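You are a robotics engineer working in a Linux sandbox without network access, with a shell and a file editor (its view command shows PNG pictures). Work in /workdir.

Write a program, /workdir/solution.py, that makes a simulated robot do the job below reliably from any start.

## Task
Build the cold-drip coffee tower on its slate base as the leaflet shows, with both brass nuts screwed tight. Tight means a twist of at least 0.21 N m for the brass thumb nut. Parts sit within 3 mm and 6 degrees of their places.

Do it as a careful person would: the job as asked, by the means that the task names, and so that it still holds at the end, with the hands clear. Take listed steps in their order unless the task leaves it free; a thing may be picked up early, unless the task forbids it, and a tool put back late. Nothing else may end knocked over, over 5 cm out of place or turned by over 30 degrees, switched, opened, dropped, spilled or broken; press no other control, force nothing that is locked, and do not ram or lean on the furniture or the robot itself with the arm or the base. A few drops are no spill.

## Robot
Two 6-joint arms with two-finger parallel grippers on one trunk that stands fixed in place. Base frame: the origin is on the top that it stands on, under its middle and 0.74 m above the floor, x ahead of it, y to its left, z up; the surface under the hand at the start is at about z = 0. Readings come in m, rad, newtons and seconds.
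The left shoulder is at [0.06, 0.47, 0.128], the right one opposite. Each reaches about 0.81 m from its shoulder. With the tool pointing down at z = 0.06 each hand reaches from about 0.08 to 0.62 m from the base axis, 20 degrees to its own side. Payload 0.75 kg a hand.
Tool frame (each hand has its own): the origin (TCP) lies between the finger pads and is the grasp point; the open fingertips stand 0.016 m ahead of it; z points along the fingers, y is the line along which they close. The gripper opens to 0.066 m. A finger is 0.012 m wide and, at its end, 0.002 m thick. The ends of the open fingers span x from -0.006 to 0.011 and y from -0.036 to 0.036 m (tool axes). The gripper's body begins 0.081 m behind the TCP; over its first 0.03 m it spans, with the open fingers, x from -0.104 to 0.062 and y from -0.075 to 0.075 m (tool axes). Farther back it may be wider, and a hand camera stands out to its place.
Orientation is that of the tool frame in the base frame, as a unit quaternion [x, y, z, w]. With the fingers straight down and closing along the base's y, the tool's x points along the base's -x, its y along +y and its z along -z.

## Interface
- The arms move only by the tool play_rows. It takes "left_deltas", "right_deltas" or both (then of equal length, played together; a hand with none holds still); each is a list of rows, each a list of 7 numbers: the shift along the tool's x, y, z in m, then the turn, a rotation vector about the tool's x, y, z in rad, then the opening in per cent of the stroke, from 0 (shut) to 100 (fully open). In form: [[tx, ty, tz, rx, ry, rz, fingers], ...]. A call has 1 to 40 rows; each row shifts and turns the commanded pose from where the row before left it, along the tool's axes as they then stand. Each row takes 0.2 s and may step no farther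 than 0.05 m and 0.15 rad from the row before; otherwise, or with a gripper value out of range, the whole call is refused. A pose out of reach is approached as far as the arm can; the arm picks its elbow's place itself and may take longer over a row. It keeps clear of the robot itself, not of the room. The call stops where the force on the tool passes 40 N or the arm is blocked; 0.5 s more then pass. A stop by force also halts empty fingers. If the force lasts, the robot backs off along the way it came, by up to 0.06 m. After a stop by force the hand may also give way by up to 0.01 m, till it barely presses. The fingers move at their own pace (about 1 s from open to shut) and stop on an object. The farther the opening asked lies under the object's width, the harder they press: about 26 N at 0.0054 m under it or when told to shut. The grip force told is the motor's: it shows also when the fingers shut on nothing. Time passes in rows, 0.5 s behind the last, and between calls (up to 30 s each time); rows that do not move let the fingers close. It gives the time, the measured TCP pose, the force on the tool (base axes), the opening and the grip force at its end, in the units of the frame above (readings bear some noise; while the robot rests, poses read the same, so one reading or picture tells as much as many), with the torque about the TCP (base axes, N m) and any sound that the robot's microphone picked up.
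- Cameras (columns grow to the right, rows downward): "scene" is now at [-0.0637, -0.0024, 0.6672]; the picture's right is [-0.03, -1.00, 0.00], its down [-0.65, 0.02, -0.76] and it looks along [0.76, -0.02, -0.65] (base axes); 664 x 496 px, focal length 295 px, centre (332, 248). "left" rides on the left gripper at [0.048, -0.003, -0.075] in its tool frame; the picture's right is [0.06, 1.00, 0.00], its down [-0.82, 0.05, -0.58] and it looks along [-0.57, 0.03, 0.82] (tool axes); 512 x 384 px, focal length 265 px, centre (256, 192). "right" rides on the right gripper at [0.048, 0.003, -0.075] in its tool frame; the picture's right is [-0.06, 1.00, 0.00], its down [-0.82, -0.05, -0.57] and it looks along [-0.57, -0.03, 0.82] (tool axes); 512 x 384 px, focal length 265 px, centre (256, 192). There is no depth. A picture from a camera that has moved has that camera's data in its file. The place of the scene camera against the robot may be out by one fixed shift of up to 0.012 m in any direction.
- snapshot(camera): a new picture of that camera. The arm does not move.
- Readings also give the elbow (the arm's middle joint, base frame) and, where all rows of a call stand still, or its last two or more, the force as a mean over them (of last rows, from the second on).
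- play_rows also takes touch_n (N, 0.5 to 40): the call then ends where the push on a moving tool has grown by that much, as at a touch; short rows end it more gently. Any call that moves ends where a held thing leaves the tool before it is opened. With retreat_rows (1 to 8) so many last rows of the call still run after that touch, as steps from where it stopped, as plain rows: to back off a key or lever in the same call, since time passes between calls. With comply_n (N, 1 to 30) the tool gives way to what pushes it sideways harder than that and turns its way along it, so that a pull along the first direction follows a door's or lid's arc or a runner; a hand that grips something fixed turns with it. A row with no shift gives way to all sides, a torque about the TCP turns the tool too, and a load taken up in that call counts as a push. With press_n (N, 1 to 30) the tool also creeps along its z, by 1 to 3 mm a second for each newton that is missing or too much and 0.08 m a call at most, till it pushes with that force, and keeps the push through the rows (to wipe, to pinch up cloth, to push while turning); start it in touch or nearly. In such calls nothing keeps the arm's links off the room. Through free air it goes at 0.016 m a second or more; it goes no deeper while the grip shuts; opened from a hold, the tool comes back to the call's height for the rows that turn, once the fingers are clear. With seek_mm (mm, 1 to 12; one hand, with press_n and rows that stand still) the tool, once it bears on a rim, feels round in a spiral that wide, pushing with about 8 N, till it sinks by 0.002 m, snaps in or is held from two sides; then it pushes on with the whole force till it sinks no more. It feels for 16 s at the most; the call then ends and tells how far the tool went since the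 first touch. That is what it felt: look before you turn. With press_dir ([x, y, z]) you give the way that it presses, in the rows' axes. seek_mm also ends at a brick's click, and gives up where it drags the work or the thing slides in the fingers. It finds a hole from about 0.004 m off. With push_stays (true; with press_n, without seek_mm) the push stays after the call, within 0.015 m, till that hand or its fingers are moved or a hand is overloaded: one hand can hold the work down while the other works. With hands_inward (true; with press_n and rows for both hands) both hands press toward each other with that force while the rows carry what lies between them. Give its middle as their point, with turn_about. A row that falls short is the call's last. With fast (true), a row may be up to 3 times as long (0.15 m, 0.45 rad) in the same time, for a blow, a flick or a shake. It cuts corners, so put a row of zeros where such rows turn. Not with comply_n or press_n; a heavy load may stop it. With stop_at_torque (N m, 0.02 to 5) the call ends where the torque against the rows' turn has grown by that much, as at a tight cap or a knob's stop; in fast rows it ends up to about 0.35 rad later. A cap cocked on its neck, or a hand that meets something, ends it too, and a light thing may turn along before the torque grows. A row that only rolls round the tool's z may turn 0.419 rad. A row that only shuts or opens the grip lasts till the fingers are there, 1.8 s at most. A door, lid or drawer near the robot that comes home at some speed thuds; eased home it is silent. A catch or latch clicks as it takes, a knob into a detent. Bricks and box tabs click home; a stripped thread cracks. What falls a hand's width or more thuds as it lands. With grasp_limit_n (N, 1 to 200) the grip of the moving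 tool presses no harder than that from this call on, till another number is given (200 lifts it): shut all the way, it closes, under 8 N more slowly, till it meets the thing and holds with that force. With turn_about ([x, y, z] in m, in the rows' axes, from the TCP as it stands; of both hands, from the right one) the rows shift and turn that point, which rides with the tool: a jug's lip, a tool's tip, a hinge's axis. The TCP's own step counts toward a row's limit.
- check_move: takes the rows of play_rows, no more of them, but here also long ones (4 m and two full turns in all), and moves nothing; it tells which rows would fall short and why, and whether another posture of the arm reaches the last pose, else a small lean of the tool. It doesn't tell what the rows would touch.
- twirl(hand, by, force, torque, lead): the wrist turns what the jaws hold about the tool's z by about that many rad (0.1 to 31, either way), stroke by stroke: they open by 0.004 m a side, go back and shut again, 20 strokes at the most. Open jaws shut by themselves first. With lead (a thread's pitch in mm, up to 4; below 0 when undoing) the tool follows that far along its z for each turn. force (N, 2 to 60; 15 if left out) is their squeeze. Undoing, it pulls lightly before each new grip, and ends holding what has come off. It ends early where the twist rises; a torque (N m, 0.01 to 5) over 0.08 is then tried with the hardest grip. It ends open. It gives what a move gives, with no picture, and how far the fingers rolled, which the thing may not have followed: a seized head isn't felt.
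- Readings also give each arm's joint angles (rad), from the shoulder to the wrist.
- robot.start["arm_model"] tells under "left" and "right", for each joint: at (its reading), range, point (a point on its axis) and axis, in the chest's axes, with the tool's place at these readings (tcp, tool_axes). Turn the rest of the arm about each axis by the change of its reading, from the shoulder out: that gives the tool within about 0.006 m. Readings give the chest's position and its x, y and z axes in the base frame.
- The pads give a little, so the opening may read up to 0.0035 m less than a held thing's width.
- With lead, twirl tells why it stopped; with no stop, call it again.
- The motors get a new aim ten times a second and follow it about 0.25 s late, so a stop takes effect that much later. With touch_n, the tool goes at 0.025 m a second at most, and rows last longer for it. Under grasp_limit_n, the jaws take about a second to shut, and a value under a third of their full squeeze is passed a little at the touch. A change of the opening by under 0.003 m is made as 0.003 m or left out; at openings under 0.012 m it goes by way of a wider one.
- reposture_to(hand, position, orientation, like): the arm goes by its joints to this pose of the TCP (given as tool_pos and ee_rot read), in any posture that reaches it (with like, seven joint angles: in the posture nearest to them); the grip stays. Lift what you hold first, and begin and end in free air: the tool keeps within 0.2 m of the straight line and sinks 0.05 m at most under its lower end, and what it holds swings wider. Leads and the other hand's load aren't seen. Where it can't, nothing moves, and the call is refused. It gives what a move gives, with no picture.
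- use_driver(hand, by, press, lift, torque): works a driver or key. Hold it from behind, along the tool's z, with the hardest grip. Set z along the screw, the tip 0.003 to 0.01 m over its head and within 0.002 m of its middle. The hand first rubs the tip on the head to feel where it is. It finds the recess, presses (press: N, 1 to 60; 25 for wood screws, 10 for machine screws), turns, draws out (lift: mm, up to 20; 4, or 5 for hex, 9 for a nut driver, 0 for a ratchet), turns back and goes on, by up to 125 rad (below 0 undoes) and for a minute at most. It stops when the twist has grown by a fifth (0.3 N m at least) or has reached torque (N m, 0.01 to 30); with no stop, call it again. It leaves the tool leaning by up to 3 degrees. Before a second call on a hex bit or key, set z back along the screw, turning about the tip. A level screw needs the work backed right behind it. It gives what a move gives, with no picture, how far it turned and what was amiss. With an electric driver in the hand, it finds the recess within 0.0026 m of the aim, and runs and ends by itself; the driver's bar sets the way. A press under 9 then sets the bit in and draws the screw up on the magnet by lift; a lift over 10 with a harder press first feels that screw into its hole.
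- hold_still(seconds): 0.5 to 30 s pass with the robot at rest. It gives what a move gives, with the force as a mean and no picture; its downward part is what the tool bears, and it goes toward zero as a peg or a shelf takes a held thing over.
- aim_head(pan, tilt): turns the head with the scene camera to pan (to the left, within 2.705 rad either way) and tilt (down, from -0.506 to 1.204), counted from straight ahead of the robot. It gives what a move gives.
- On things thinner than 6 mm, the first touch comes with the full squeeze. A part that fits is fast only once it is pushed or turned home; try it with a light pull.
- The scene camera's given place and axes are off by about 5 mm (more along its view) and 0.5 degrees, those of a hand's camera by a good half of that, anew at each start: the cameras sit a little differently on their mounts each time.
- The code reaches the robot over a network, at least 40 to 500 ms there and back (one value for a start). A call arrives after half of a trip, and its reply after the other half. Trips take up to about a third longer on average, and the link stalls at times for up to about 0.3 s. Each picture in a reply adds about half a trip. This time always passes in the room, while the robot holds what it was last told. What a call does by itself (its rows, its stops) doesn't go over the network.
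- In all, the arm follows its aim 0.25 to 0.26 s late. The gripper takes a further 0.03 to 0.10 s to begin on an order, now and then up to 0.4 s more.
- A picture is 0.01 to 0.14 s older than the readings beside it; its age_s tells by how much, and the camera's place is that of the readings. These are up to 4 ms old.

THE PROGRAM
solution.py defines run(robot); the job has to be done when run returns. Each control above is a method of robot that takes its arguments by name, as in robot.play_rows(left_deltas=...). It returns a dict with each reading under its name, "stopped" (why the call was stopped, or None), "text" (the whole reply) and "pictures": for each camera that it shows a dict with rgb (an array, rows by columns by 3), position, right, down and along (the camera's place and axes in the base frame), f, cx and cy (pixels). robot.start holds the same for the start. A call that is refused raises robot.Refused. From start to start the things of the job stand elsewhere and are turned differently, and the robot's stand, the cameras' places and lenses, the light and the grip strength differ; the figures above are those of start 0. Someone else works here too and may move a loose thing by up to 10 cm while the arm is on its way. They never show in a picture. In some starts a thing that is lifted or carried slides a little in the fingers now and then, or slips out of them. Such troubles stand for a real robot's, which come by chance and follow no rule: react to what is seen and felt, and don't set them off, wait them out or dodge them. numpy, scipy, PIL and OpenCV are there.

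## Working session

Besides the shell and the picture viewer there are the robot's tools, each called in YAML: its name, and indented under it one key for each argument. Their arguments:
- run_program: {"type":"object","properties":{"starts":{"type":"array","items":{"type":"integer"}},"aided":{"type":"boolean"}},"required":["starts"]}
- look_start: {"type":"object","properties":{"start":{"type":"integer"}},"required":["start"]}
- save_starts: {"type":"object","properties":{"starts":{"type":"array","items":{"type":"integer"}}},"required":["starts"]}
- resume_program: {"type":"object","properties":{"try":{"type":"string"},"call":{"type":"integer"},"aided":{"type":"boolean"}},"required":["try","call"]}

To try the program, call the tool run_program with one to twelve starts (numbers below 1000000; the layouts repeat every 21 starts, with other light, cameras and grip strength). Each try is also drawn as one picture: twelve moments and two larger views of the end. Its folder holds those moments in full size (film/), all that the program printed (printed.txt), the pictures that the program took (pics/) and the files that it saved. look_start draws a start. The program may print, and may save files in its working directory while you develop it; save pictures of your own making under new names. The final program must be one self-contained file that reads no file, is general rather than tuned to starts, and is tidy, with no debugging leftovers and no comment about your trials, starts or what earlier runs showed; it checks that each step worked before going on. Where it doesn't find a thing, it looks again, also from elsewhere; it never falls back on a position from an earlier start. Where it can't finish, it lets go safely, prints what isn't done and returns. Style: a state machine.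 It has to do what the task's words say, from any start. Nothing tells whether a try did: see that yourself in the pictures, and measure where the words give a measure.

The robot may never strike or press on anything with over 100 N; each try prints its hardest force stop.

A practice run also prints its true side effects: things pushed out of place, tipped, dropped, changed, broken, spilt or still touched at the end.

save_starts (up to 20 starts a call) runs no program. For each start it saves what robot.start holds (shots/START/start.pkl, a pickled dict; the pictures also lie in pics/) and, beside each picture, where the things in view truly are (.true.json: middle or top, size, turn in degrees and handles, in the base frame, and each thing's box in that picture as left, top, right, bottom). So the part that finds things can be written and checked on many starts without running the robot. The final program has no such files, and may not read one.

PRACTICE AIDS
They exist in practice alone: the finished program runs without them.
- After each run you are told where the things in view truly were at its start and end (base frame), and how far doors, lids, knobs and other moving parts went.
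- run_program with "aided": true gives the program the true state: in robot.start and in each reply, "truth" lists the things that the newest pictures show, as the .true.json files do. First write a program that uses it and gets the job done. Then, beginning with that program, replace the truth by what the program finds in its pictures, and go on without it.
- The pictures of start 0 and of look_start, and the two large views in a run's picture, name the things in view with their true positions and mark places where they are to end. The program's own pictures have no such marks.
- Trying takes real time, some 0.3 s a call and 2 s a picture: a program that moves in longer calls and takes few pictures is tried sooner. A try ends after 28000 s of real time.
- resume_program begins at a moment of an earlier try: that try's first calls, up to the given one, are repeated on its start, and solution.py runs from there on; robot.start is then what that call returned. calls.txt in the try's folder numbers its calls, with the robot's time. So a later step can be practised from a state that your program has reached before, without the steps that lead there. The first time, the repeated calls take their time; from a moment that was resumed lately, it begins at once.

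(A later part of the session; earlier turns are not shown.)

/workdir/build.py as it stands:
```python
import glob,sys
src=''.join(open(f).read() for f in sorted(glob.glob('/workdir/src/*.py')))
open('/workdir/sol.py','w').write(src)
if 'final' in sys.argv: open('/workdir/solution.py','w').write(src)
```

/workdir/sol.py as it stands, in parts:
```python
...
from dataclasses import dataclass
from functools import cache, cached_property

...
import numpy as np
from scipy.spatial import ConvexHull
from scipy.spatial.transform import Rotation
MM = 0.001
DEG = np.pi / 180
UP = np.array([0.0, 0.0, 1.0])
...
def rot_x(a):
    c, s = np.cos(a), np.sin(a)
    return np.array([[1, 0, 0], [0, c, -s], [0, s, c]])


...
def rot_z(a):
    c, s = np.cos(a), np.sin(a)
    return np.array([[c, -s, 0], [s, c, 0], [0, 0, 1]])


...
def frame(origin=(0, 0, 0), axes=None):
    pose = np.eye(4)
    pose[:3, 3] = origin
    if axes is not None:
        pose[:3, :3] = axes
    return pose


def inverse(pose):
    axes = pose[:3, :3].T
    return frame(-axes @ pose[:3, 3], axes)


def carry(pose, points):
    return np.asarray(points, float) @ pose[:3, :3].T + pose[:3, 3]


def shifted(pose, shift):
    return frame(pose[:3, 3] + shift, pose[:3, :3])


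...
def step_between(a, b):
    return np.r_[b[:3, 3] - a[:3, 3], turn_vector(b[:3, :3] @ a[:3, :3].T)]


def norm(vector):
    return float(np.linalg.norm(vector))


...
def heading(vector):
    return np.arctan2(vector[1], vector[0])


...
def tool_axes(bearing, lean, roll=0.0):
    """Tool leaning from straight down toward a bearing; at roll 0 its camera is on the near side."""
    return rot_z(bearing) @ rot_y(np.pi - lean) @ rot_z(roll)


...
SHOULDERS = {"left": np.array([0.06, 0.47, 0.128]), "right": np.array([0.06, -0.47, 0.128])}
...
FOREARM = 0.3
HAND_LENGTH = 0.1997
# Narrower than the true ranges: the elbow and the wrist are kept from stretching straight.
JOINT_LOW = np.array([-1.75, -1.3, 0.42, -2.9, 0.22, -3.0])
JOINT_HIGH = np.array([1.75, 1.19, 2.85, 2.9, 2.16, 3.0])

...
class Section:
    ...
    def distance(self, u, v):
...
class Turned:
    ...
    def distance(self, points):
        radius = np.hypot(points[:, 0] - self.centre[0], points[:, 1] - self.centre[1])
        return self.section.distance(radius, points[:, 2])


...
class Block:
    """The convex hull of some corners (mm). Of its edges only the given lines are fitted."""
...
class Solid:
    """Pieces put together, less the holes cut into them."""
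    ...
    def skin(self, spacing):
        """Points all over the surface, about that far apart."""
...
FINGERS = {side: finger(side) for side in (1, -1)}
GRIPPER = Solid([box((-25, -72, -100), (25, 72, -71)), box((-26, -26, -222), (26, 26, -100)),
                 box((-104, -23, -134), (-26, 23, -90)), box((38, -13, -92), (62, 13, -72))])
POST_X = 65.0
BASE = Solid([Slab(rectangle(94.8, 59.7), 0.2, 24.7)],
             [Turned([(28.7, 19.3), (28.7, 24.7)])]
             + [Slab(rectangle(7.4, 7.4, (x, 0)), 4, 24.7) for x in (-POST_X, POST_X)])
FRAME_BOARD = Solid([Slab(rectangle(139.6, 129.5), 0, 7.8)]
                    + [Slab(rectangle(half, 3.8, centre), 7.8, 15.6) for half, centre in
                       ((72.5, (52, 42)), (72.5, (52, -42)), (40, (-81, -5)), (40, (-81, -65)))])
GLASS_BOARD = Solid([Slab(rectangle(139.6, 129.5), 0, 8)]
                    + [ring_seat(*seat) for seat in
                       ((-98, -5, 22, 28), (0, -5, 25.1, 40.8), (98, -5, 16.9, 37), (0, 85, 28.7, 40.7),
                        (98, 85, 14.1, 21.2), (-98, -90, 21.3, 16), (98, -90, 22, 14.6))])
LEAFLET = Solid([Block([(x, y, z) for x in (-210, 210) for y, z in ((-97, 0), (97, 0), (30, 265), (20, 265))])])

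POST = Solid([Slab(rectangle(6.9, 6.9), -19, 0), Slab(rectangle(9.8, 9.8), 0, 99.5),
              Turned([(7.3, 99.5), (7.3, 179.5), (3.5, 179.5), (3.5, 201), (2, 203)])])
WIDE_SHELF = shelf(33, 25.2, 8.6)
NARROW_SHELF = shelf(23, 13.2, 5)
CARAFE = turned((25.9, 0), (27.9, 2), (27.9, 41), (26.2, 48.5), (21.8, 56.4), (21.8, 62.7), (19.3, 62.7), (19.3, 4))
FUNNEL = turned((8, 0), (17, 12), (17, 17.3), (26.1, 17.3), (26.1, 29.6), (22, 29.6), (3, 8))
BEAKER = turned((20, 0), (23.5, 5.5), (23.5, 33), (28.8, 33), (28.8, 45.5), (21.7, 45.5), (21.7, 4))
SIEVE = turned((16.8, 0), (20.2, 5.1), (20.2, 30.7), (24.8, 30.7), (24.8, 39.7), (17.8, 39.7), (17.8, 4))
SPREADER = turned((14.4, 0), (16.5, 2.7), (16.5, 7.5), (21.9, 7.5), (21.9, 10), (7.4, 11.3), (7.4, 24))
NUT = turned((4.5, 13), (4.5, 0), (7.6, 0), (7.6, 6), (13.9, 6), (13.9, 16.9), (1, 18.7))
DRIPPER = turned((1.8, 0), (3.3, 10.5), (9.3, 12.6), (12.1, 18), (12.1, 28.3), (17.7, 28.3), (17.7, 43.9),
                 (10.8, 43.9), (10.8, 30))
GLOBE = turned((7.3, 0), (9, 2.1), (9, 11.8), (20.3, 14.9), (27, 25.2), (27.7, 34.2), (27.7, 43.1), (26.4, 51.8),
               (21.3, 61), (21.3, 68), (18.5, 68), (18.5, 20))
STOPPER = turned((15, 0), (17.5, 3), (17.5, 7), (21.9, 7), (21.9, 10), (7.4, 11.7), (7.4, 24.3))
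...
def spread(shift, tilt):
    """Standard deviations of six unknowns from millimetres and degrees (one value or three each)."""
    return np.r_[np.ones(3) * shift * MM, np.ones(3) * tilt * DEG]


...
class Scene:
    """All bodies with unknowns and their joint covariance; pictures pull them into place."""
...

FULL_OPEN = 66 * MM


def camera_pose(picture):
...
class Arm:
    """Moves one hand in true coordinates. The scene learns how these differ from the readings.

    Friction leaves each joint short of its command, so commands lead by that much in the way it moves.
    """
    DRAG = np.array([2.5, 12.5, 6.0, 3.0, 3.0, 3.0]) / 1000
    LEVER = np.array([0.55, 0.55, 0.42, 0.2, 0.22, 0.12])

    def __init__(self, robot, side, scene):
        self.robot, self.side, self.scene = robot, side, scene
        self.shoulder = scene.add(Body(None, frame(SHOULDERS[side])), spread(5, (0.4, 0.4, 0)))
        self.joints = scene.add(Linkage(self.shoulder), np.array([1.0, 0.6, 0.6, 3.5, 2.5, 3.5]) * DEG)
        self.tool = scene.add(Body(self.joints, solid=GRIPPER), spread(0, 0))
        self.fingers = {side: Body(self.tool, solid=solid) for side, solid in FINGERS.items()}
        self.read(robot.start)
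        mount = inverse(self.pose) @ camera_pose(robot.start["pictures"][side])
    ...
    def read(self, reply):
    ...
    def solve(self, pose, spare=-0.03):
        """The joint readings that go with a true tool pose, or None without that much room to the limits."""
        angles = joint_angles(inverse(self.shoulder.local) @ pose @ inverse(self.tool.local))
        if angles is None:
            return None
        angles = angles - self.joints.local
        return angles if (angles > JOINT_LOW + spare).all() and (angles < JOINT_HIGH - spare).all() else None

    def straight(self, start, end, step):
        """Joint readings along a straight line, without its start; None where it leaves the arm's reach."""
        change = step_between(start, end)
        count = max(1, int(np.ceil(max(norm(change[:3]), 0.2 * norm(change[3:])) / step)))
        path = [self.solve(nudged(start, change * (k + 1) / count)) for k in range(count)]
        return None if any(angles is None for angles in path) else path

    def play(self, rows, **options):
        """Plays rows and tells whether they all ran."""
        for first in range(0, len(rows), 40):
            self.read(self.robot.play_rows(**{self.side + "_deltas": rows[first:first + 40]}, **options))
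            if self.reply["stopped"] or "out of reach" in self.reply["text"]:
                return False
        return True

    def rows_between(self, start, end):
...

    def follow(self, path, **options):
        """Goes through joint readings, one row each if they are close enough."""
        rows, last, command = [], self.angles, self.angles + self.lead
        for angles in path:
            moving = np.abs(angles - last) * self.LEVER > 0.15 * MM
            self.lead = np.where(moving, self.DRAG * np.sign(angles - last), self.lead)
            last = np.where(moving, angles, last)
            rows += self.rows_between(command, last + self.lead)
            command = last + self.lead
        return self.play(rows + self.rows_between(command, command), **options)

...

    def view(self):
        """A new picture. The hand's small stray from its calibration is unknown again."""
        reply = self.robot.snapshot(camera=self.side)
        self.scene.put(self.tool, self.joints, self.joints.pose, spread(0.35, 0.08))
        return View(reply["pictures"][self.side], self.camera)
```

View /workdir/v/a.png

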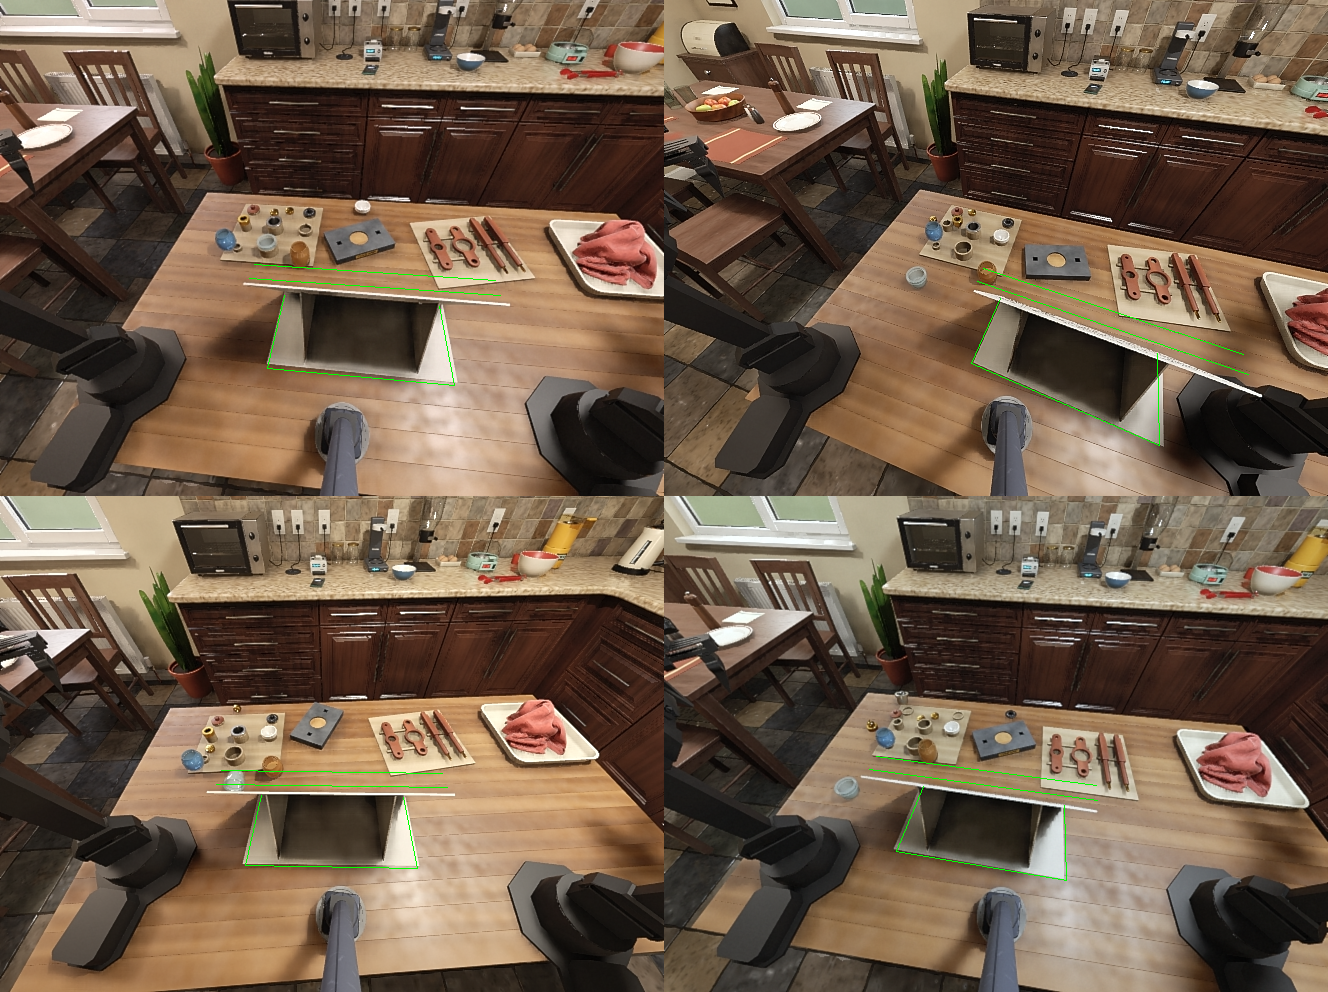

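```bash
cd /workdir && python3 - <<'E'
s=open('src/25_things.py').read()
i=s.index('LEAFLET = '); j=s.index('\n',i)
s=s[:i]+'''LEAFLET = Solid([Block([(x, y, z) for x in (-210, 210) for y, z in ((-97, 0), (97, 0), (97, 2), (46, 265))],
                       [((-210, 46, 265), (210, 46, 265)), ((-210, 97, 2), (210, 97, 2))]
                       + [((x, 97, 2), (x, -60, 2)) for x in (-210, 210)])])'''+s[j:]
open('src/25_things.py','w').write(s)

s=open('src/40_arm.py').read()
i=s.index('    def follow(')
j=s.index('    def view(')
s=s[:i]+'''    def command(self, commands, **options):
        """Takes the command through these joint angles and lets the arm come to rest."""
        commands = [self.angles + self.lead, *commands, commands[-1]]
        done = self.play([row for pair in zip(commands, commands[1:]) for row in self.rows_between(*pair)], **options)
        self.lead = (commands[-1] - self.angles) * done
        return done

    def follow(self, path, **options):
        """Goes through joint readings in free air, one row each if they are close enough."""
        commands, last, lead = [], self.angles, np.clip(self.lead, -self.DRAG, self.DRAG)
        for angles in path:
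            moving = np.abs(angles - last) * LEVERS > 0.5 * MM
            lead = np.where(moving, self.DRAG * np.sign(angles - last), lead)
            last = np.where(moving, angles, last)
            commands.append(last + lead)
        done = self.command(commands, **options)
        self.lead = lead * done
        return done

    def glide(self, pose, step=12 * MM, **options):
        path = self.straight(self.pose, pose, step)
        if path is None:
            raise Setback("a straight move leaves the arm's reach")
        return self.follow(path, **options)

    def nudge(self, miss, point):
        """One small move of a point that rides with the tool. The wrist does most, as its steps are finest."""
        twists = self.joints.twists()
        gearing = np.vstack([twists[:3] + np.cross(twists[3:].T, point).T, twists[3:]])
        eased = gearing.T * np.square(self.EASE)[:, None]
        change = eased @ np.linalg.solve(gearing @ eased + np.diag(spread((0.2, 0.2, 0.5), 0.3) ** 2), miss)
        way = np.sign(change) * (np.abs(change) * LEVERS > 0.15 * MM)
        slack = way * np.maximum(0, 0.6 * self.DRAG - way * self.lead)
        return self.command([self.angles + self.lead + change + slack])

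    def miss(self, pose, tip):
        """The step that would bring a point in the tool's frame to where it lies with the tool at that pose."""
        return step_between(self.pose @ frame(tip), pose @ frame(tip))

    def settle(self, pose, tip=(0, 0, 0), within=0.7 * MM):
        for _ in range(7):
            miss = self.miss(pose, tip)
            if norm(miss[:2]) < within and abs(miss[2]) < within + 0.6 * MM and norm(miss[3:]) < 1.2 * DEG:
                break
            self.nudge(0.7 * miss, carry(self.pose, tip))

    def grip(self, opening, **options):
        """Moves the jaws, after taking any push off the arm."""
        eased = self.angles + np.clip(self.lead, -self.DRAG / 2, self.DRAG / 2)
        if (np.abs(self.lead) > 1.1 * self.DRAG).any():
            self.command([eased])
        self.opening = min(opening, FULL_OPEN)
        self.command([self.angles + self.lead] * 2, **options)

'''+s[j:]
s=s.replace('''    LEVER = np.array([0.55, 0.55, 0.42, 0.2, 0.22, 0.12])
''','''    EASE = np.array([2.0, 1.0, 2.0, 8.0, 8.0, 8.0]) / 1000
''').replace('''FULL_OPEN = 66 * MM

''','''class Setback(Exception):
    """A step did not go as planned."""

''')
open('src/40_arm.py','w').write(s)
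s=open('src/15_kinematics.py').read()
s=s.replace('''HAND_LENGTH = 0.1997
''','''HAND_LENGTH = 0.1997
FULL_OPEN = 66 * MM
LEVERS = np.array([0.55, 0.55, 0.42, 0.2, 0.22, 0.12])  # about how far each joint moves the hand per radian
''')
open('src/15_kinematics.py','w').write(s)
E
cat > src/27_kinds.py <<'E'
# ---------------------------------------------------------------- kinds of parts and how to hold them

PAD = np.array([3.0, 0.0, 8.0]) * MM


@dataclass(eq=False)
class Hold:
    local: np.ndarray  # the tool in the part's frame
    width: float
    cost: float = 0.0


def holds(x, low, high, width, leans, cost=0.0):
    """Holds across a band between two heights (mm), with the fingertips kept above the lower one."""
    found = []
    for lean in np.array(leans) * DEG:
        height = max((low + high) / 2, low + 2 + 8 * np.cos(lean) + 5.3 * abs(np.sin(lean)))
        awkward = (max(0, abs(lean) - 35 * DEG) / (45 * DEG)) ** 2
        found += [Hold(frame((x * MM, 0, height * MM), tool_axes(0, lean, roll)) @ frame(-PAD), width * MM,
                       cost + awkward) for roll in (0, np.pi)]
    return found


def round_holds(low, high, width, cost=0.0):
    return holds(0, low, high, width, (0, 12, 24, 33, 42, 50, 57, 65, 75, 90, 105, 120, 135, 150), cost)


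@dataclass(eq=False)
class Kind:
    name: str
    solid: Solid
    holds: list = ()
    sink: float = 0.0  # how far it goes down into or over what takes it
    folds: int = 24  # in how many turns about its z it looks the same; 24 stands for round

    @property
    def turns(self):
        return [frame(axes=rot_z(k * 2 * np.pi / self.folds)) for k in range(self.folds)]


KINDS = {kind.name: kind for kind in (
    Kind("base", BASE, folds=2),
    Kind("frame board", FRAME_BOARD, folds=1),
    Kind("glassware board", GLASS_BOARD, folds=1),
    Kind("leaflet", LEAFLET, folds=1),
    Kind("post", POST, holds(0, 70, 90, 19.6, (58, 66, 75, 85, 95, 110)), 19 * MM, 4),
    Kind("wide shelf", WIDE_SHELF, holds(-60, -4, 10, 32, (25, 35, 45, 55))
         + holds(43, -0.5, 10, 32, (10, 20, 30), 0.5), 104 * MM, 2),
    Kind("narrow shelf", NARROW_SHELF, holds(-58, -4, 10, 32, (10, 25, 35, 45, 55), 0.3)
         + holds(-35, -0.5, 10, 32, (0, 12, 25, 35, 45)), 24 * MM, 2),
    Kind("carafe", CARAFE, round_holds(22, 41, 55.8) + round_holds(53, 63, 43.6, 1.5), 6 * MM),
    Kind("funnel", FUNNEL, round_holds(15, 29.6, 52.2), 18 * MM),
    Kind("beaker", BEAKER, round_holds(33, 45.5, 57.6), 33 * MM),
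    Kind("sieve", SIEVE, round_holds(30.7, 39.7, 49.6), 31 * MM),
    Kind("spreader", SPREADER, round_holds(11.5, 24, 14.8) + round_holds(1, 16, 43.8, 3), 8 * MM),
    Kind("nut", NUT, round_holds(3, 19, 27.8), 4 * MM),
    Kind("dripper", DRIPPER, round_holds(29, 43.9, 35.4), 29 * MM),
    Kind("globe", GLOBE, round_holds(28, 46, 55.4), 12 * MM),
    Kind("stopper", STOPPER, round_holds(11.7, 24.3, 14.8) + round_holds(1, 16, 43.8, 3), 7 * MM))}


E
cat > src/45_planning.py <<'E'
# ---------------------------------------------------------------- planning

LOOK_BACK = 70 * MM
HOVER = 7 * MM


def backed(pose, distance=LOOK_BACK):
    return pose @ frame((0, 0, -distance))


def ajar(width):
    return min(width + 14 * MM, FULL_OPEN)


def stride(a, b):
    return norm((a - b) * LEVERS)


def strain(angles):
    """Grows as the wrist or the elbow comes straight and as joints near their limits."""
    spare = np.minimum(angles - JOINT_LOW, JOINT_HIGH - angles)
    return float(np.exp(-spare / (0.1, 0.05, 0.2, 0.3, 0.2, 0.1)).sum() + 0.1 * angles[3] ** 2)


class Room:
    """How much room an arm, with its jaws that far open and perhaps a load, has among some things."""
    FAR = 30 * MM

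    def __init__(self, arm, things, opening, load=None):
        self.arm = arm
        self.things = [(thing.solid, inverse(thing.pose)) for thing in things]
        self.centres = np.array([thing.centre for thing in things])
        self.radii = np.array([thing.solid.radius for thing in things])
        groups = [(GRIPPER.skin(13 * MM), 7 * MM)]
        for side, solid in FINGERS.items():
            tips, roots = solid.skin(3 * MM), solid.skin(8 * MM)
            groups += [(points + (0, side * opening / 2, 0), margin) for points, margin in
                       ((tips[tips[:, 2] > -10 * MM], 0), (roots[roots[:, 2] < -10 * MM], 2 * MM))]
        if load:
            groups.append((carry(load[1], load[0].skin(7 * MM)), 0))
        self.points = np.vstack([points for points, _ in groups])
        self.margins = np.concatenate([np.full(len(points), margin) for points, margin in groups] + [[45 * MM] * 12])

    def gaps(self, angles):
        """The gap to the table and to each thing."""
        frames = self.arm.joints.frames(angles)
        points = np.vstack([carry(frames[5], self.points), np.linspace(frames[2][:3, 3], frames[3][:3, 3], 12)])
        near = cdist(self.centres, points) - self.margins < self.radii[:, None] + self.FAR
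        return np.array([(points[:, 2] - self.margins).min()]
                        + [(solid.distance(carry(back, points[close])) - self.margins[close]).min()
                           for (solid, back), close in zip(self.things, near) if close.any()])

    def crowding(self, pose):
        gaps = self.gaps(self.arm.solve(pose))
        return 3 * np.exp(-gaps / (3 * MM)).sum() + 0.3 * np.exp(-gaps / (10 * MM)).sum() if gaps.min() > 0 else np.inf

    def route(self, goal):
        """Joint readings from here to the goal: up by the shoulder as little as will do, over and down."""
        start = self.arm.angles
        ends = [(angles, min(self.gaps(angles).min(), self.FAR)) for angles in (start, goal)]
        raises = (0, 0.1, 0.2, 0.35, 0.5, 0.75)

        @cache
        def leg(a, b, roomy):
            path = np.linspace(a, b, int(stride(np.array(a), b) / (12 * MM)) + 2)[1:]
            for angles in path[np.argsort(np.arange(len(path)) % 5)]:
                needed = min(roomy, *(min(gap, 0.6 * gap) - 1 * MM + 0.1 * stride(angles, end) for end, gap in ends))
                if self.gaps(angles).min() < needed:
                    return None
            return [*path[:-1][1::2], path[-1]]

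        def raised(angles, by):
            return tuple(np.maximum(angles - (0, by, 0, 0, 0, 0), np.minimum(angles, JOINT_LOW)))

        for roomy in (25 * MM, 12 * MM, 3 * MM):
            for first, last in sorted(product(raises, raises), key=sum):
                stops = [tuple(start), raised(start, first), raised(goal, last), tuple(goal)]
                legs = [(a, b, roomy) for a, b in zip(stops, stops[1:]) if a != b]
                if all(leg(*ends_of_leg) for ends_of_leg in legs[::2] + legs[1::2]):
                    return [angles for ends_of_leg in legs for angles in leg(*ends_of_leg)] or [goal]
        raise Setback("no free way for the arm")


class Visit:
    """A tool pose with the stages (pose, room) on the way to it and from it."""

    def __init__(self, arm, hold, pose, stages):
        self.arm, self.hold, self.pose, self.stages = arm, hold, pose, stages
        self.strain = 0.0
        for pose, _ in stages:
            angles = arm.solve(pose, spare=0)
            self.strain = np.inf if angles is None else max(self.strain, strain(angles))
            if angles is None:
                break

    @cached_property
    def cost(self):
        path = [self.arm.solve(pose) for pose, _ in self.stages]
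        if np.ptp(path, axis=0).max() > 1.5:
            return np.inf
        return self.strain + max(room().crowding(pose) for pose, room in self.stages)


def cheapest(visits, limit=np.inf):
    best = None
    for visit in sorted(visits, key=lambda visit: visit.strain):
        if visit.strain < limit and visit.cost < limit:
            best, limit = visit, visit.cost
    return best


class Planner:
    """Finds ways for one arm to take a part and to put it somewhere."""

    def __init__(self, arm, part, things):
        self.arm, self.part = arm, part
        self.others = [thing for thing in things if thing is not part]

    def rooms(self, hold, things):
        """Makers of the room with open jaws among these things, and of the room with the part in the hand."""
        load = self.part.solid, inverse(hold.local)
        return (cache(lambda: Room(self.arm, things, ajar(hold.width))),
                cache(lambda: Room(self.arm, self.others, hold.width, load)))

    def takings(self, hold):
        empty, laden = self.rooms(hold, self.others + [self.part])
        for turned_by in self.part.kind.turns:
            pose = self.part.pose @ turned_by @ hold.local
            if pose[2, 2] < 0.1 and abs(pose[2, 1]) < 0.45:
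                yield Visit(self.arm, hold, pose, [(pose, empty), (backed(pose, 20 * MM), empty), (backed(pose), empty),
                                                   (shifted(pose, UP * LIFT), laden)])

    def puttings(self, hold, place):
        empty, laden = self.rooms(hold, self.others)
        for turned_by in self.part.kind.turns:
            pose = place @ turned_by @ hold.local
            hover = shifted(pose, UP * (self.part.kind.sink + HOVER))
            yield Visit(self.arm, hold, pose, [(hover, laden), (pose, empty), (backed(hover), laden), (backed(pose), empty),
                                               (shifted(pose, UP * self.part.kind.sink / 2), empty)])

    def transfer(self, place, limit=np.inf):
        """The cost, the taking and the putting of the best way under the limit, or None."""
        best = None
        for hold in sorted(self.part.kind.holds, key=lambda hold: hold.cost):
            taking = cheapest(self.takings(hold), limit - hold.cost)
            putting = taking and cheapest(self.puttings(hold, place), limit - hold.cost - taking.cost)
            if putting:
                limit = hold.cost + taking.cost + putting.cost
                best = limit, taking, putting
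        return best


LIFT = 50 * MM


class Thing(Body):
    def __init__(self, kind, pose=None):
        super().__init__(None, pose, kind.solid)
        self.kind = kind


# The leaflet's steps: what goes where in the base's frame (mm).
STEPS = [("post", POST_X, 24.7), ("post", -POST_X, 24.7), ("carafe", 0, 19.3), ("funnel", 0, 64.7), ("wide shelf", 0, 124.2),
         ("beaker", 0, 101.2), ("sieve", 0, 116.0), ("spreader", 0, 148.2), ("narrow shelf", 0, 204.2),
         ("nut", POST_X, 214.2), ("nut", -POST_X, 214.2), ("dripper", 0, 185.9), ("globe", 0, 217.8), ("stopper", 0, 278.8)]


E
sed -i 's/^from functools import cache, cached_property/from functools import cache, cached_property\nfrom itertools import product/; s/^from scipy.spatial import ConvexHull/from scipy.spatial import ConvexHull\nfrom scipy.spatial.distance import cdist/' src/10_frames.py
python3 build.py
cat > aid.py <<'E'
# truth -> Things (development only)
from sol import *
import json,pickle
def kind_name(n):
    for k in ('stopper','carafe','funnel','beaker','sieve','spreader','nut','dripper','globe','post','leaflet','base','frame board','glassware board'):
        if k in n: return k
    if 'shelf' in n: return n.split()[0]+' shelf'
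def true_pose(t):
    k=kind_name(t['name']); c=np.array(t['centre']); R=rot_z(t['yaw']*DEG)
    if k in ('base','leaflet') or 'board' in k: return frame(c*[1,1,0],R)
    if 'shelf' in k: return frame(c-[0,0,.005],R)
    if k=='post':
        if t['tilt']>45: R=R@rot_x(-np.pi/2)
        return frame(c-R[:,2]*.092,R)
    return frame(c-KINDS[k].solid.centre)
def shot_truth(s):
    T={}
    for c in ('scene','left','right'):
        for t in json.load(open(f'/workdir/shots/{s}/pics/000_{c}.true.json'))['things']: T[t['name'],tuple(t['centre'])]=t
    return list(T.values())
def true_things(T): return [Thing(KINDS[kind_name(t['name'])],true_pose(t)) for t in T if 'yaw' in t and kind_name(t['name'])]
class Fake:
    def __init__(s,st): s.start=st
def desc(v):
    R=v.pose[:3,:3]; q=v.arm.solve(v.pose)
    return '%4.1f b%4d l%3d r%d q3 %.2f q4 %5.2f q5 %.2f'%(v.cost,heading(R[:,2])/DEG,np.arccos(-R[2,2])/DEG,(R[2,0]>1e-6)*1,q[2],q[3],q[4])
E
cat > t1.py <<'E'
from aid import *
import time,sys
s=int(sys.argv[1]); x,y,yaw=map(float,sys.argv[2:5])
st=pickle.load(open(f'shots/{s}/start.pkl','rb')); sc=Scene(); arms=[Arm(Fake(st),h,sc) for h in SHOULDERS]
T=true_things(shot_truth(s)); base=[t for t in T if t.kind.name=='base'][0]; base.local=frame((x,y,0),rot_z(yaw*DEG)); done=[]
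for n,px,pz in STEPS:
    p=[t for t in T if t.kind.name==n and t not in done]
    if not p: continue
    p=p[0]; place=base.pose@frame((px*MM,0,pz*MM)); t0=time.time(); best=None
    for a in arms: best=Planner(a,p,T).transfer(place,best[0] if best else np.inf) or best
    print(n.ljust(13),'%.1fs'%(time.time()-t0),best and '%s %.1f | %s | %s'%(best[1].arm.side[0],best[0],desc(best[1]),desc(best[2])))
    p.local=place; done.append(p)
E
export OMP_NUM_THREADS=1; python3 t1.py 0 .43 -.03 45
```

```text
post          0.1s None
post          0.1s r 2.2 |  0.9 b   3 l 23 r0 q3 2.01 q4 -0.21 q5 0.49 |  0.8 b 135 l 66 r1 q3 1.21 q4  1.08 q5 1.64
carafe        2.9s l 4.0 |  0.7 b-120 l 42 r0 q3 1.53 q4 -0.77 q5 1.28 |  1.7 b -45 l 42 r0 q3 1.40 q4  0.28 q5 0.48
funnel        1.0s l 4.0 |  1.0 b  29 l 50 r1 q3 1.39 q4  0.98 q5 1.16 |  2.9 b -45 l 50 r1 q3 1.55 q4  0.60 q5 0.27
wide shelf    0.1s r 2.1 |  1.2 b   2 l 35 r0 q3 2.28 q4 -1.02 q5 0.36 |  0.9 b  45 l 35 r0 q3 1.73 q4 -0.13 q5 0.61
beaker        1.0s l 3.6 |  1.1 b  59 l 50 r1 q3 1.65 q4  0.78 q5 1.46 |  2.3 b -45 l 50 r1 q3 1.47 q4  0.40 q5 0.40
sieve         0.8s l 2.5 |  0.5 b  45 l 50 r1 q3 1.57 q4  0.95 q5 1.22 |  1.9 b -45 l 50 r1 q3 1.45 q4  0.37 q5 0.43
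spreader      0.5s l 2.1 |  1.3 b   0 l 42 r1 q3 1.12 q4  0.69 q5 0.71 |  0.8 b -30 l 42 r1 q3 1.19 q4  0.47 q5 0.84
narrow shelf  0.1s r 1.5 |  0.7 b   2 l 25 r0 q3 1.90 q4 -0.45 q5 0.63 |  0.9 b  44 l 25 r0 q3 1.19 q4 -0.05 q5 1.18
nut           0.5s l 3.0 |  0.7 b  29 l 42 r0 q3 1.30 q4  0.84 q5 0.98 |  2.3 b -45 l 42 r0 q3 1.11 q4  0.05 q5 0.87
nut           0.5s l 3.0 |  0.7 b  44 l 42 r0 q3 1.32 q4  0.83 q5 1.10 |  2.4 b -59 l 42 r0 q3 0.97 q4 -0.01 q5 0.92
dripper       0.7s l 2.2 |  0.5 b  59 l 42 r0 q3 1.69 q4  0.80 q5 1.19 |  1.7 b -45 l 42 r0 q3 1.06 q4  0.16 q5 0.90
globe         0.6s l 1.3 |  0.8 b-105 l 42 r0 q3 2.03 q4 -0.71 q5 1.26 |  0.5 b -59 l 42 r0 q3 0.94 q4 -0.12 q5 1.00
stopper       0.5s l 2.2 |  1.6 b  59 l 50 r0 q3 1.33 q4  0.93 q5 1.26 |  0.5 b -60 l 50 r0 q3 0.98 q4 -0.15 q5 0.90
```

```bash
cd /workdir && cat > t2.py <<'E'
from aid import *
import time,sys
s=int(sys.argv[1])
st=pickle.load(open(f'shots/{s}/start.pkl','rb')); sc=Scene(); arms=[Arm(Fake(st),h,sc) for h in SHOULDERS]
T=true_things(shot_truth(s)); base=[t for t in T if t.kind.name=='base'][0]; P0={t:t.local for t in T}; TK={}
for x,y in eval(sys.argv[2]):
  for yaw in range(-30,121,15):
    for t in T: t.local=P0[t]
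    base.local=frame((x,y,0),rot_z(yaw*DEG)); done=[]; out=[]
    for n,px,pz in STEPS:
        p=[t for t in T if t.kind.name==n and t not in done]
        if not p: continue
        p=p[0]; place=base.pose@frame((px*MM,0,pz*MM)); a=arms[n=='post' or 'shelf' in n]; pl=Planner(a,p,T)
        if n not in ('beaker','spreader','globe','nut'):
            if p not in TK: TK[p]=sorted([(h.cost+v.cost,i,h) for i,h in enumerate(p.kind.holds) if (v:=cheapest(pl.takings(h)))])
            b=np.inf
            for c,_,h in TK[p]:
                v=cheapest(pl.puttings(h,place),b-c) if c<b else None
                if v: b=c+v.cost
            out.append((n[:4],b))
        p.local=place; done.append(p)
    print(s,x,y,'%4d'%yaw,' '.join('%s %.1f'%o for o in out),'= %.1f'%sum(o[1] for o in out),flush=True)
E
export OMP_NUM_THREADS=1; (python3 t2.py 0 "[(.40,-.03),(.45,-.03)]" > /tmp/a.txt &  python3 t2.py 11 "[(.44,.11)]" > /tmp/b.txt; python3 t2.py 2 "[(.40,-.11)]" >> /tmp/b.txt; wait); cat /tmp/a.txt /tmp/b.txt
```

```text
0 0.4 -0.03  -30 post 3.1 post inf cara 3.7 funn 3.6 wide inf siev 2.8 narr inf drip 1.7 stop 2.0 = inf
0 0.4 -0.03  -15 post 2.6 post 2.8 cara 3.7 funn 3.5 wide inf siev 2.2 narr inf drip 1.9 stop 2.0 = inf
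0 0.4 -0.03    0 post 2.4 post 2.3 cara 3.7 funn 3.6 wide inf siev 2.2 narr 1.9 drip 2.1 stop 2.0 = inf
0 0.4 -0.03   15 post 2.3 post 2.1 cara 3.9 funn 3.9 wide 2.0 siev 2.4 narr 1.6 drip 2.0 stop 2.0 = 22.3
0 0.4 -0.03   30 post 2.7 post 2.0 cara 4.1 funn 4.5 wide 2.0 siev 2.8 narr 1.5 drip 2.2 stop 2.0 = 23.8
0 0.4 -0.03   45 post inf post 2.1 cara 4.1 funn 4.5 wide 2.1 siev 2.5 narr 1.5 drip 2.2 stop 2.0 = inf
0 0.4 -0.03   60 post inf post 3.4 cara 5.0 funn 6.6 wide 2.1 siev 2.8 narr 1.5 drip 2.0 stop 2.0 = inf
0 0.4 -0.03   75 post 2.8 post 2.4 cara inf funn inf wide 2.0 siev 7.1 narr 1.5 drip 1.9 stop 2.0 = inf
0 0.4 -0.03   90 post 2.5 post 2.2 cara inf funn inf wide 2.0 siev inf narr 1.6 drip 1.8 stop 2.0 = inf
0 0.4 -0.03  105 post 2.3 post 2.1 cara inf funn inf wide 2.2 siev inf narr 1.9 drip 1.7 stop 2.0 = inf
0 0.4 -0.03  120 post 2.3 post 2.1 cara inf funn inf wide 3.3 siev inf narr inf drip 1.9 stop 2.0 = inf
0 0.45 -0.03  -30 post 2.9 post 3.8 cara 4.7 funn inf wide inf siev 3.4 narr inf drip 1.8 stop 2.2 = inf
0 0.45 -0.03  -15 post 2.5 post 2.5 cara 3.7 funn 3.6 wide inf siev 2.4 narr inf drip 2.0 stop 2.2 = inf
0 0.45 -0.03    0 post 2.3 post 2.2 cara 3.7 funn 3.6 wide 2.3 siev 2.2 narr 1.9 drip 2.3 stop 2.2 = 22.8
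0 0.45 -0.03   15 post 2.4 post 2.1 cara 3.9 funn 3.7 wide 2.0 siev 2.3 narr 1.7 drip 2.2 stop 2.2 = 22.4
0 0.45 -0.03   30 post 2.9 post 2.1 cara 4.0 funn 4.2 wide 2.0 siev 2.5 narr 1.6 drip 2.3 stop 2.2 = 23.8
0 0.45 -0.03   45 post inf post 2.4 cara 4.0 funn 4.2 wide 2.1 siev 2.5 narr 1.6 drip 2.2 stop 2.2 = inf
0 0.45 -0.03   60 post 3.4 post 2.9 cara 3.9 funn 3.9 wide 2.1 siev 2.3 narr 1.6 drip 2.1 stop 2.2 = 24.5
0 0.45 -0.03   75 post 2.6 post 2.3 cara 5.0 funn 5.3 wide 2.0 siev 2.8 narr 1.6 drip 2.3 stop 2.2 = 26.2
0 0.45 -0.03   90 post 2.4 post 2.1 cara inf funn inf wide 2.1 siev inf narr 1.8 drip 2.0 stop 2.2 = inf
0 0.45 -0.03  105 post 2.3 post 2.1 cara inf funn inf wide 2.5 siev inf narr 2.2 drip 1.8 stop 2.2 = inf
0 0.45 -0.03  120 post 2.4 post 2.4 cara inf funn inf wide inf siev inf narr inf drip 2.0 stop 2.2 = inf
11 0.44 0.11  -30 post 3.1 post inf cara 3.4 funn 2.6 wide inf siev 2.3 narr inf drip 1.7 stop 1.8 = inf
11 0.44 0.11  -15 post 2.4 post 2.6 cara 3.3 funn 2.7 wide inf siev 2.2 narr inf drip 1.6 stop 1.8 = inf
11 0.44 0.11    0 post 2.7 post 2.1 cara 3.4 funn 2.7 wide inf siev 2.3 narr inf drip 1.7 stop 1.8 = inf
11 0.44 0.11   15 post inf post 1.9 cara 3.5 funn 2.7 wide inf siev 2.3 narr inf drip 1.7 stop 1.8 = inf
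11 0.44 0.11   30 post inf post 2.0 cara 4.0 funn 2.6 wide inf siev 2.6 narr inf drip 1.9 stop 1.8 = inf
11 0.44 0.11   45 post inf post inf cara 4.0 funn 2.6 wide 2.6 siev 3.2 narr 2.2 drip 2.0 stop 1.8 = inf
11 0.44 0.11   60 post inf post inf cara 4.0 funn 2.6 wide 2.3 siev 2.7 narr 2.1 drip 1.9 stop 1.8 = inf
11 0.44 0.11   75 post 2.7 post 2.3 cara 3.8 funn 2.7 wide 2.7 siev 2.4 narr 2.2 drip 1.8 stop 1.8 = 22.3
11 0.44 0.11   90 post 2.9 post 2.0 cara 3.6 funn 2.7 wide 2.8 siev 2.3 narr 2.9 drip 1.7 stop 1.8 = 22.6
11 0.44 0.11  105 post inf post 1.9 cara 3.6 funn 2.7 wide inf siev 2.3 narr inf drip 1.6 stop 1.8 = inf
11 0.44 0.11  120 post inf post 2.9 cara 3.6 funn 2.6 wide inf siev 2.3 narr inf drip 1.6 stop 1.8 = inf
2 0.4 -0.11  -30 post 2.8 post 4.0 cara 5.3 funn inf wide 3.8 siev 3.5 narr 2.7 drip 2.6 stop 2.5 = inf
2 0.4 -0.11  -15 post 2.7 post 2.8 cara 3.0 funn 3.2 wide 2.9 siev 2.8 narr 1.8 drip 3.0 stop 2.5 = 24.7
2 0.4 -0.11    0 post 2.5 post 2.5 cara 3.1 funn 3.2 wide 2.8 siev 2.3 narr 1.6 drip 2.6 stop 2.5 = 23.3
2 0.4 -0.11   15 post 2.5 post 2.3 cara 3.5 funn 3.4 wide 2.8 siev 2.3 narr 1.5 drip 2.4 stop 2.5 = 23.3
2 0.4 -0.11   30 post 2.6 post 2.3 cara 3.9 funn 4.2 wide 2.7 siev 2.7 narr 1.6 drip 2.5 stop 2.5 = 24.9
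2 0.4 -0.11   45 post inf post 2.4 cara 3.9 funn 4.3 wide 2.6 siev 2.4 narr 1.6 drip 2.4 stop 2.5 = inf
2 0.4 -0.11   60 post 3.5 post 3.1 cara 6.2 funn inf wide 2.7 siev 3.7 narr 1.6 drip 2.7 stop 2.5 = inf
2 0.4 -0.11   75 post 2.9 post 2.6 cara inf funn inf wide 2.8 siev inf narr 1.5 drip 3.2 stop 2.5 = inf
2 0.4 -0.11   90 post 2.6 post 2.4 cara inf funn inf wide 2.8 siev inf narr 1.6 drip 2.6 stop 2.5 = inf
2 0.4 -0.11  105 post 2.5 post 2.3 cara inf funn inf wide 2.9 siev inf narr 1.7 drip 2.1 stop 2.5 = inf
2 0.4 -0.11  120 post 2.5 post 2.4 cara inf funn inf wide 3.5 siev inf narr 2.5 drip 2.4 stop 2.5 = inf
```

```bash
cd /workdir && sed -e 's/^for x,y in eval(sys.argv\[2\]):/for x,y in [base.pose[:2,3]]:/; s/for yaw in range(-30,121,15):/for yaw in [wrap(heading(base.pose[:,0])-np.pi\/4,np.pi)\/DEG+45]:/' t2.py > t3.py; export OMP_NUM_THREADS=1; seq 0 19 | xargs -P2 -I{} python3 t3.py {} | sort -n
```

```text
0 0.469 -0.029  -34 post 3.0 post inf cara 8.7 funn inf wide inf siev 3.6 narr inf drip 1.9 stop 2.3 = inf
1 0.509 -0.001  117 post inf post 2.8 cara inf funn inf wide inf siev inf narr inf drip 2.0 stop 2.4 = inf
2 0.443 -0.109   95 post 2.6 post 2.3 cara inf funn inf wide 2.8 siev inf narr 1.8 drip 3.4 stop 3.5 = inf
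3 0.587 0.032  -21 post 3.2 post inf cara inf funn inf wide inf siev inf narr inf drip 2.5 stop 2.8 = inf
4 0.55 -0.033   65 post 2.6 post 2.3 cara 3.6 funn 3.2 wide 1.9 siev 2.6 narr 1.7 drip 3.5 stop 3.5 = 25.0
5 0.5 0.047   15 post 2.4 post 1.9 cara 3.5 funn 3.1 wide 1.8 siev 2.3 narr 2.1 drip 2.0 stop 2.1 = 21.2
6 0.503 0.037  106 post inf post 2.1 cara 3.4 funn 7.2 wide inf siev 2.7 narr inf drip 1.8 stop 2.2 = inf
7 0.503 -0.029  -15 post 2.4 post 2.4 cara 4.2 funn 6.6 wide inf siev 3.9 narr inf drip 4.4 stop 2.5 = inf
8 0.56 -0.015   24 post 2.8 post 2.5 cara 3.5 funn 3.2 wide 2.5 siev 2.4 narr 2.1 drip 2.8 stop 3.4 = 25.1
9 0.493 -0.021   18 post 2.8 post 2.0 cara 3.5 funn 3.2 wide 1.8 siev 2.3 narr 1.6 drip 2.3 stop 2.4 = 21.8
10 0.496 0.002   76 post 2.4 post 2.1 cara 3.5 funn 4.8 wide 4.5 siev 2.4 narr 2.3 drip 2.6 stop 2.3 = 26.8
11 0.556 0.135  -16 post inf post 2.3 cara 3.5 funn 3.4 wide inf siev 3.3 narr inf drip 1.7 stop 2.0 = inf
12 0.501 0.051  113 post 2.7 post 2.2 cara inf funn inf wide inf siev inf narr inf drip 1.7 stop 2.1 = inf
13 0.575 0.001   -6 post inf post 2.0 cara 7.1 funn inf wide inf siev 3.5 narr inf drip 3.9 stop 3.4 = inf
14 0.5 0.067   99 post inf post 2.1 cara 3.5 funn 4.6 wide inf siev 2.4 narr inf drip 1.8 stop 2.0 = inf
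15 0.456 0.063    4 post 2.5 post 1.8 cara 3.4 funn 3.2 wide 3.2 siev 2.6 narr 3.0 drip 2.2 stop 2.1 = 24.1
16 0.534 -0.029   29 post 2.9 post 2.2 cara 3.5 funn 3.3 wide 1.8 siev 2.4 narr 1.7 drip 2.8 stop 2.9 = 23.5
17 0.565 0.029  -22 post 2.4 post 2.4 cara 5.8 funn inf wide inf siev inf narr inf drip 2.1 stop 2.5 = inf
18 0.555 -0.052  -20 post 4.7 post 4.6 cara inf funn inf wide inf siev inf narr inf stop 4.1 = inf
19 0.485 -0.042  -18 post 2.4 post 2.5 cara 4.6 funn 3.4 wide inf siev 3.4 narr inf drip 2.4 stop 2.4 = inf
```

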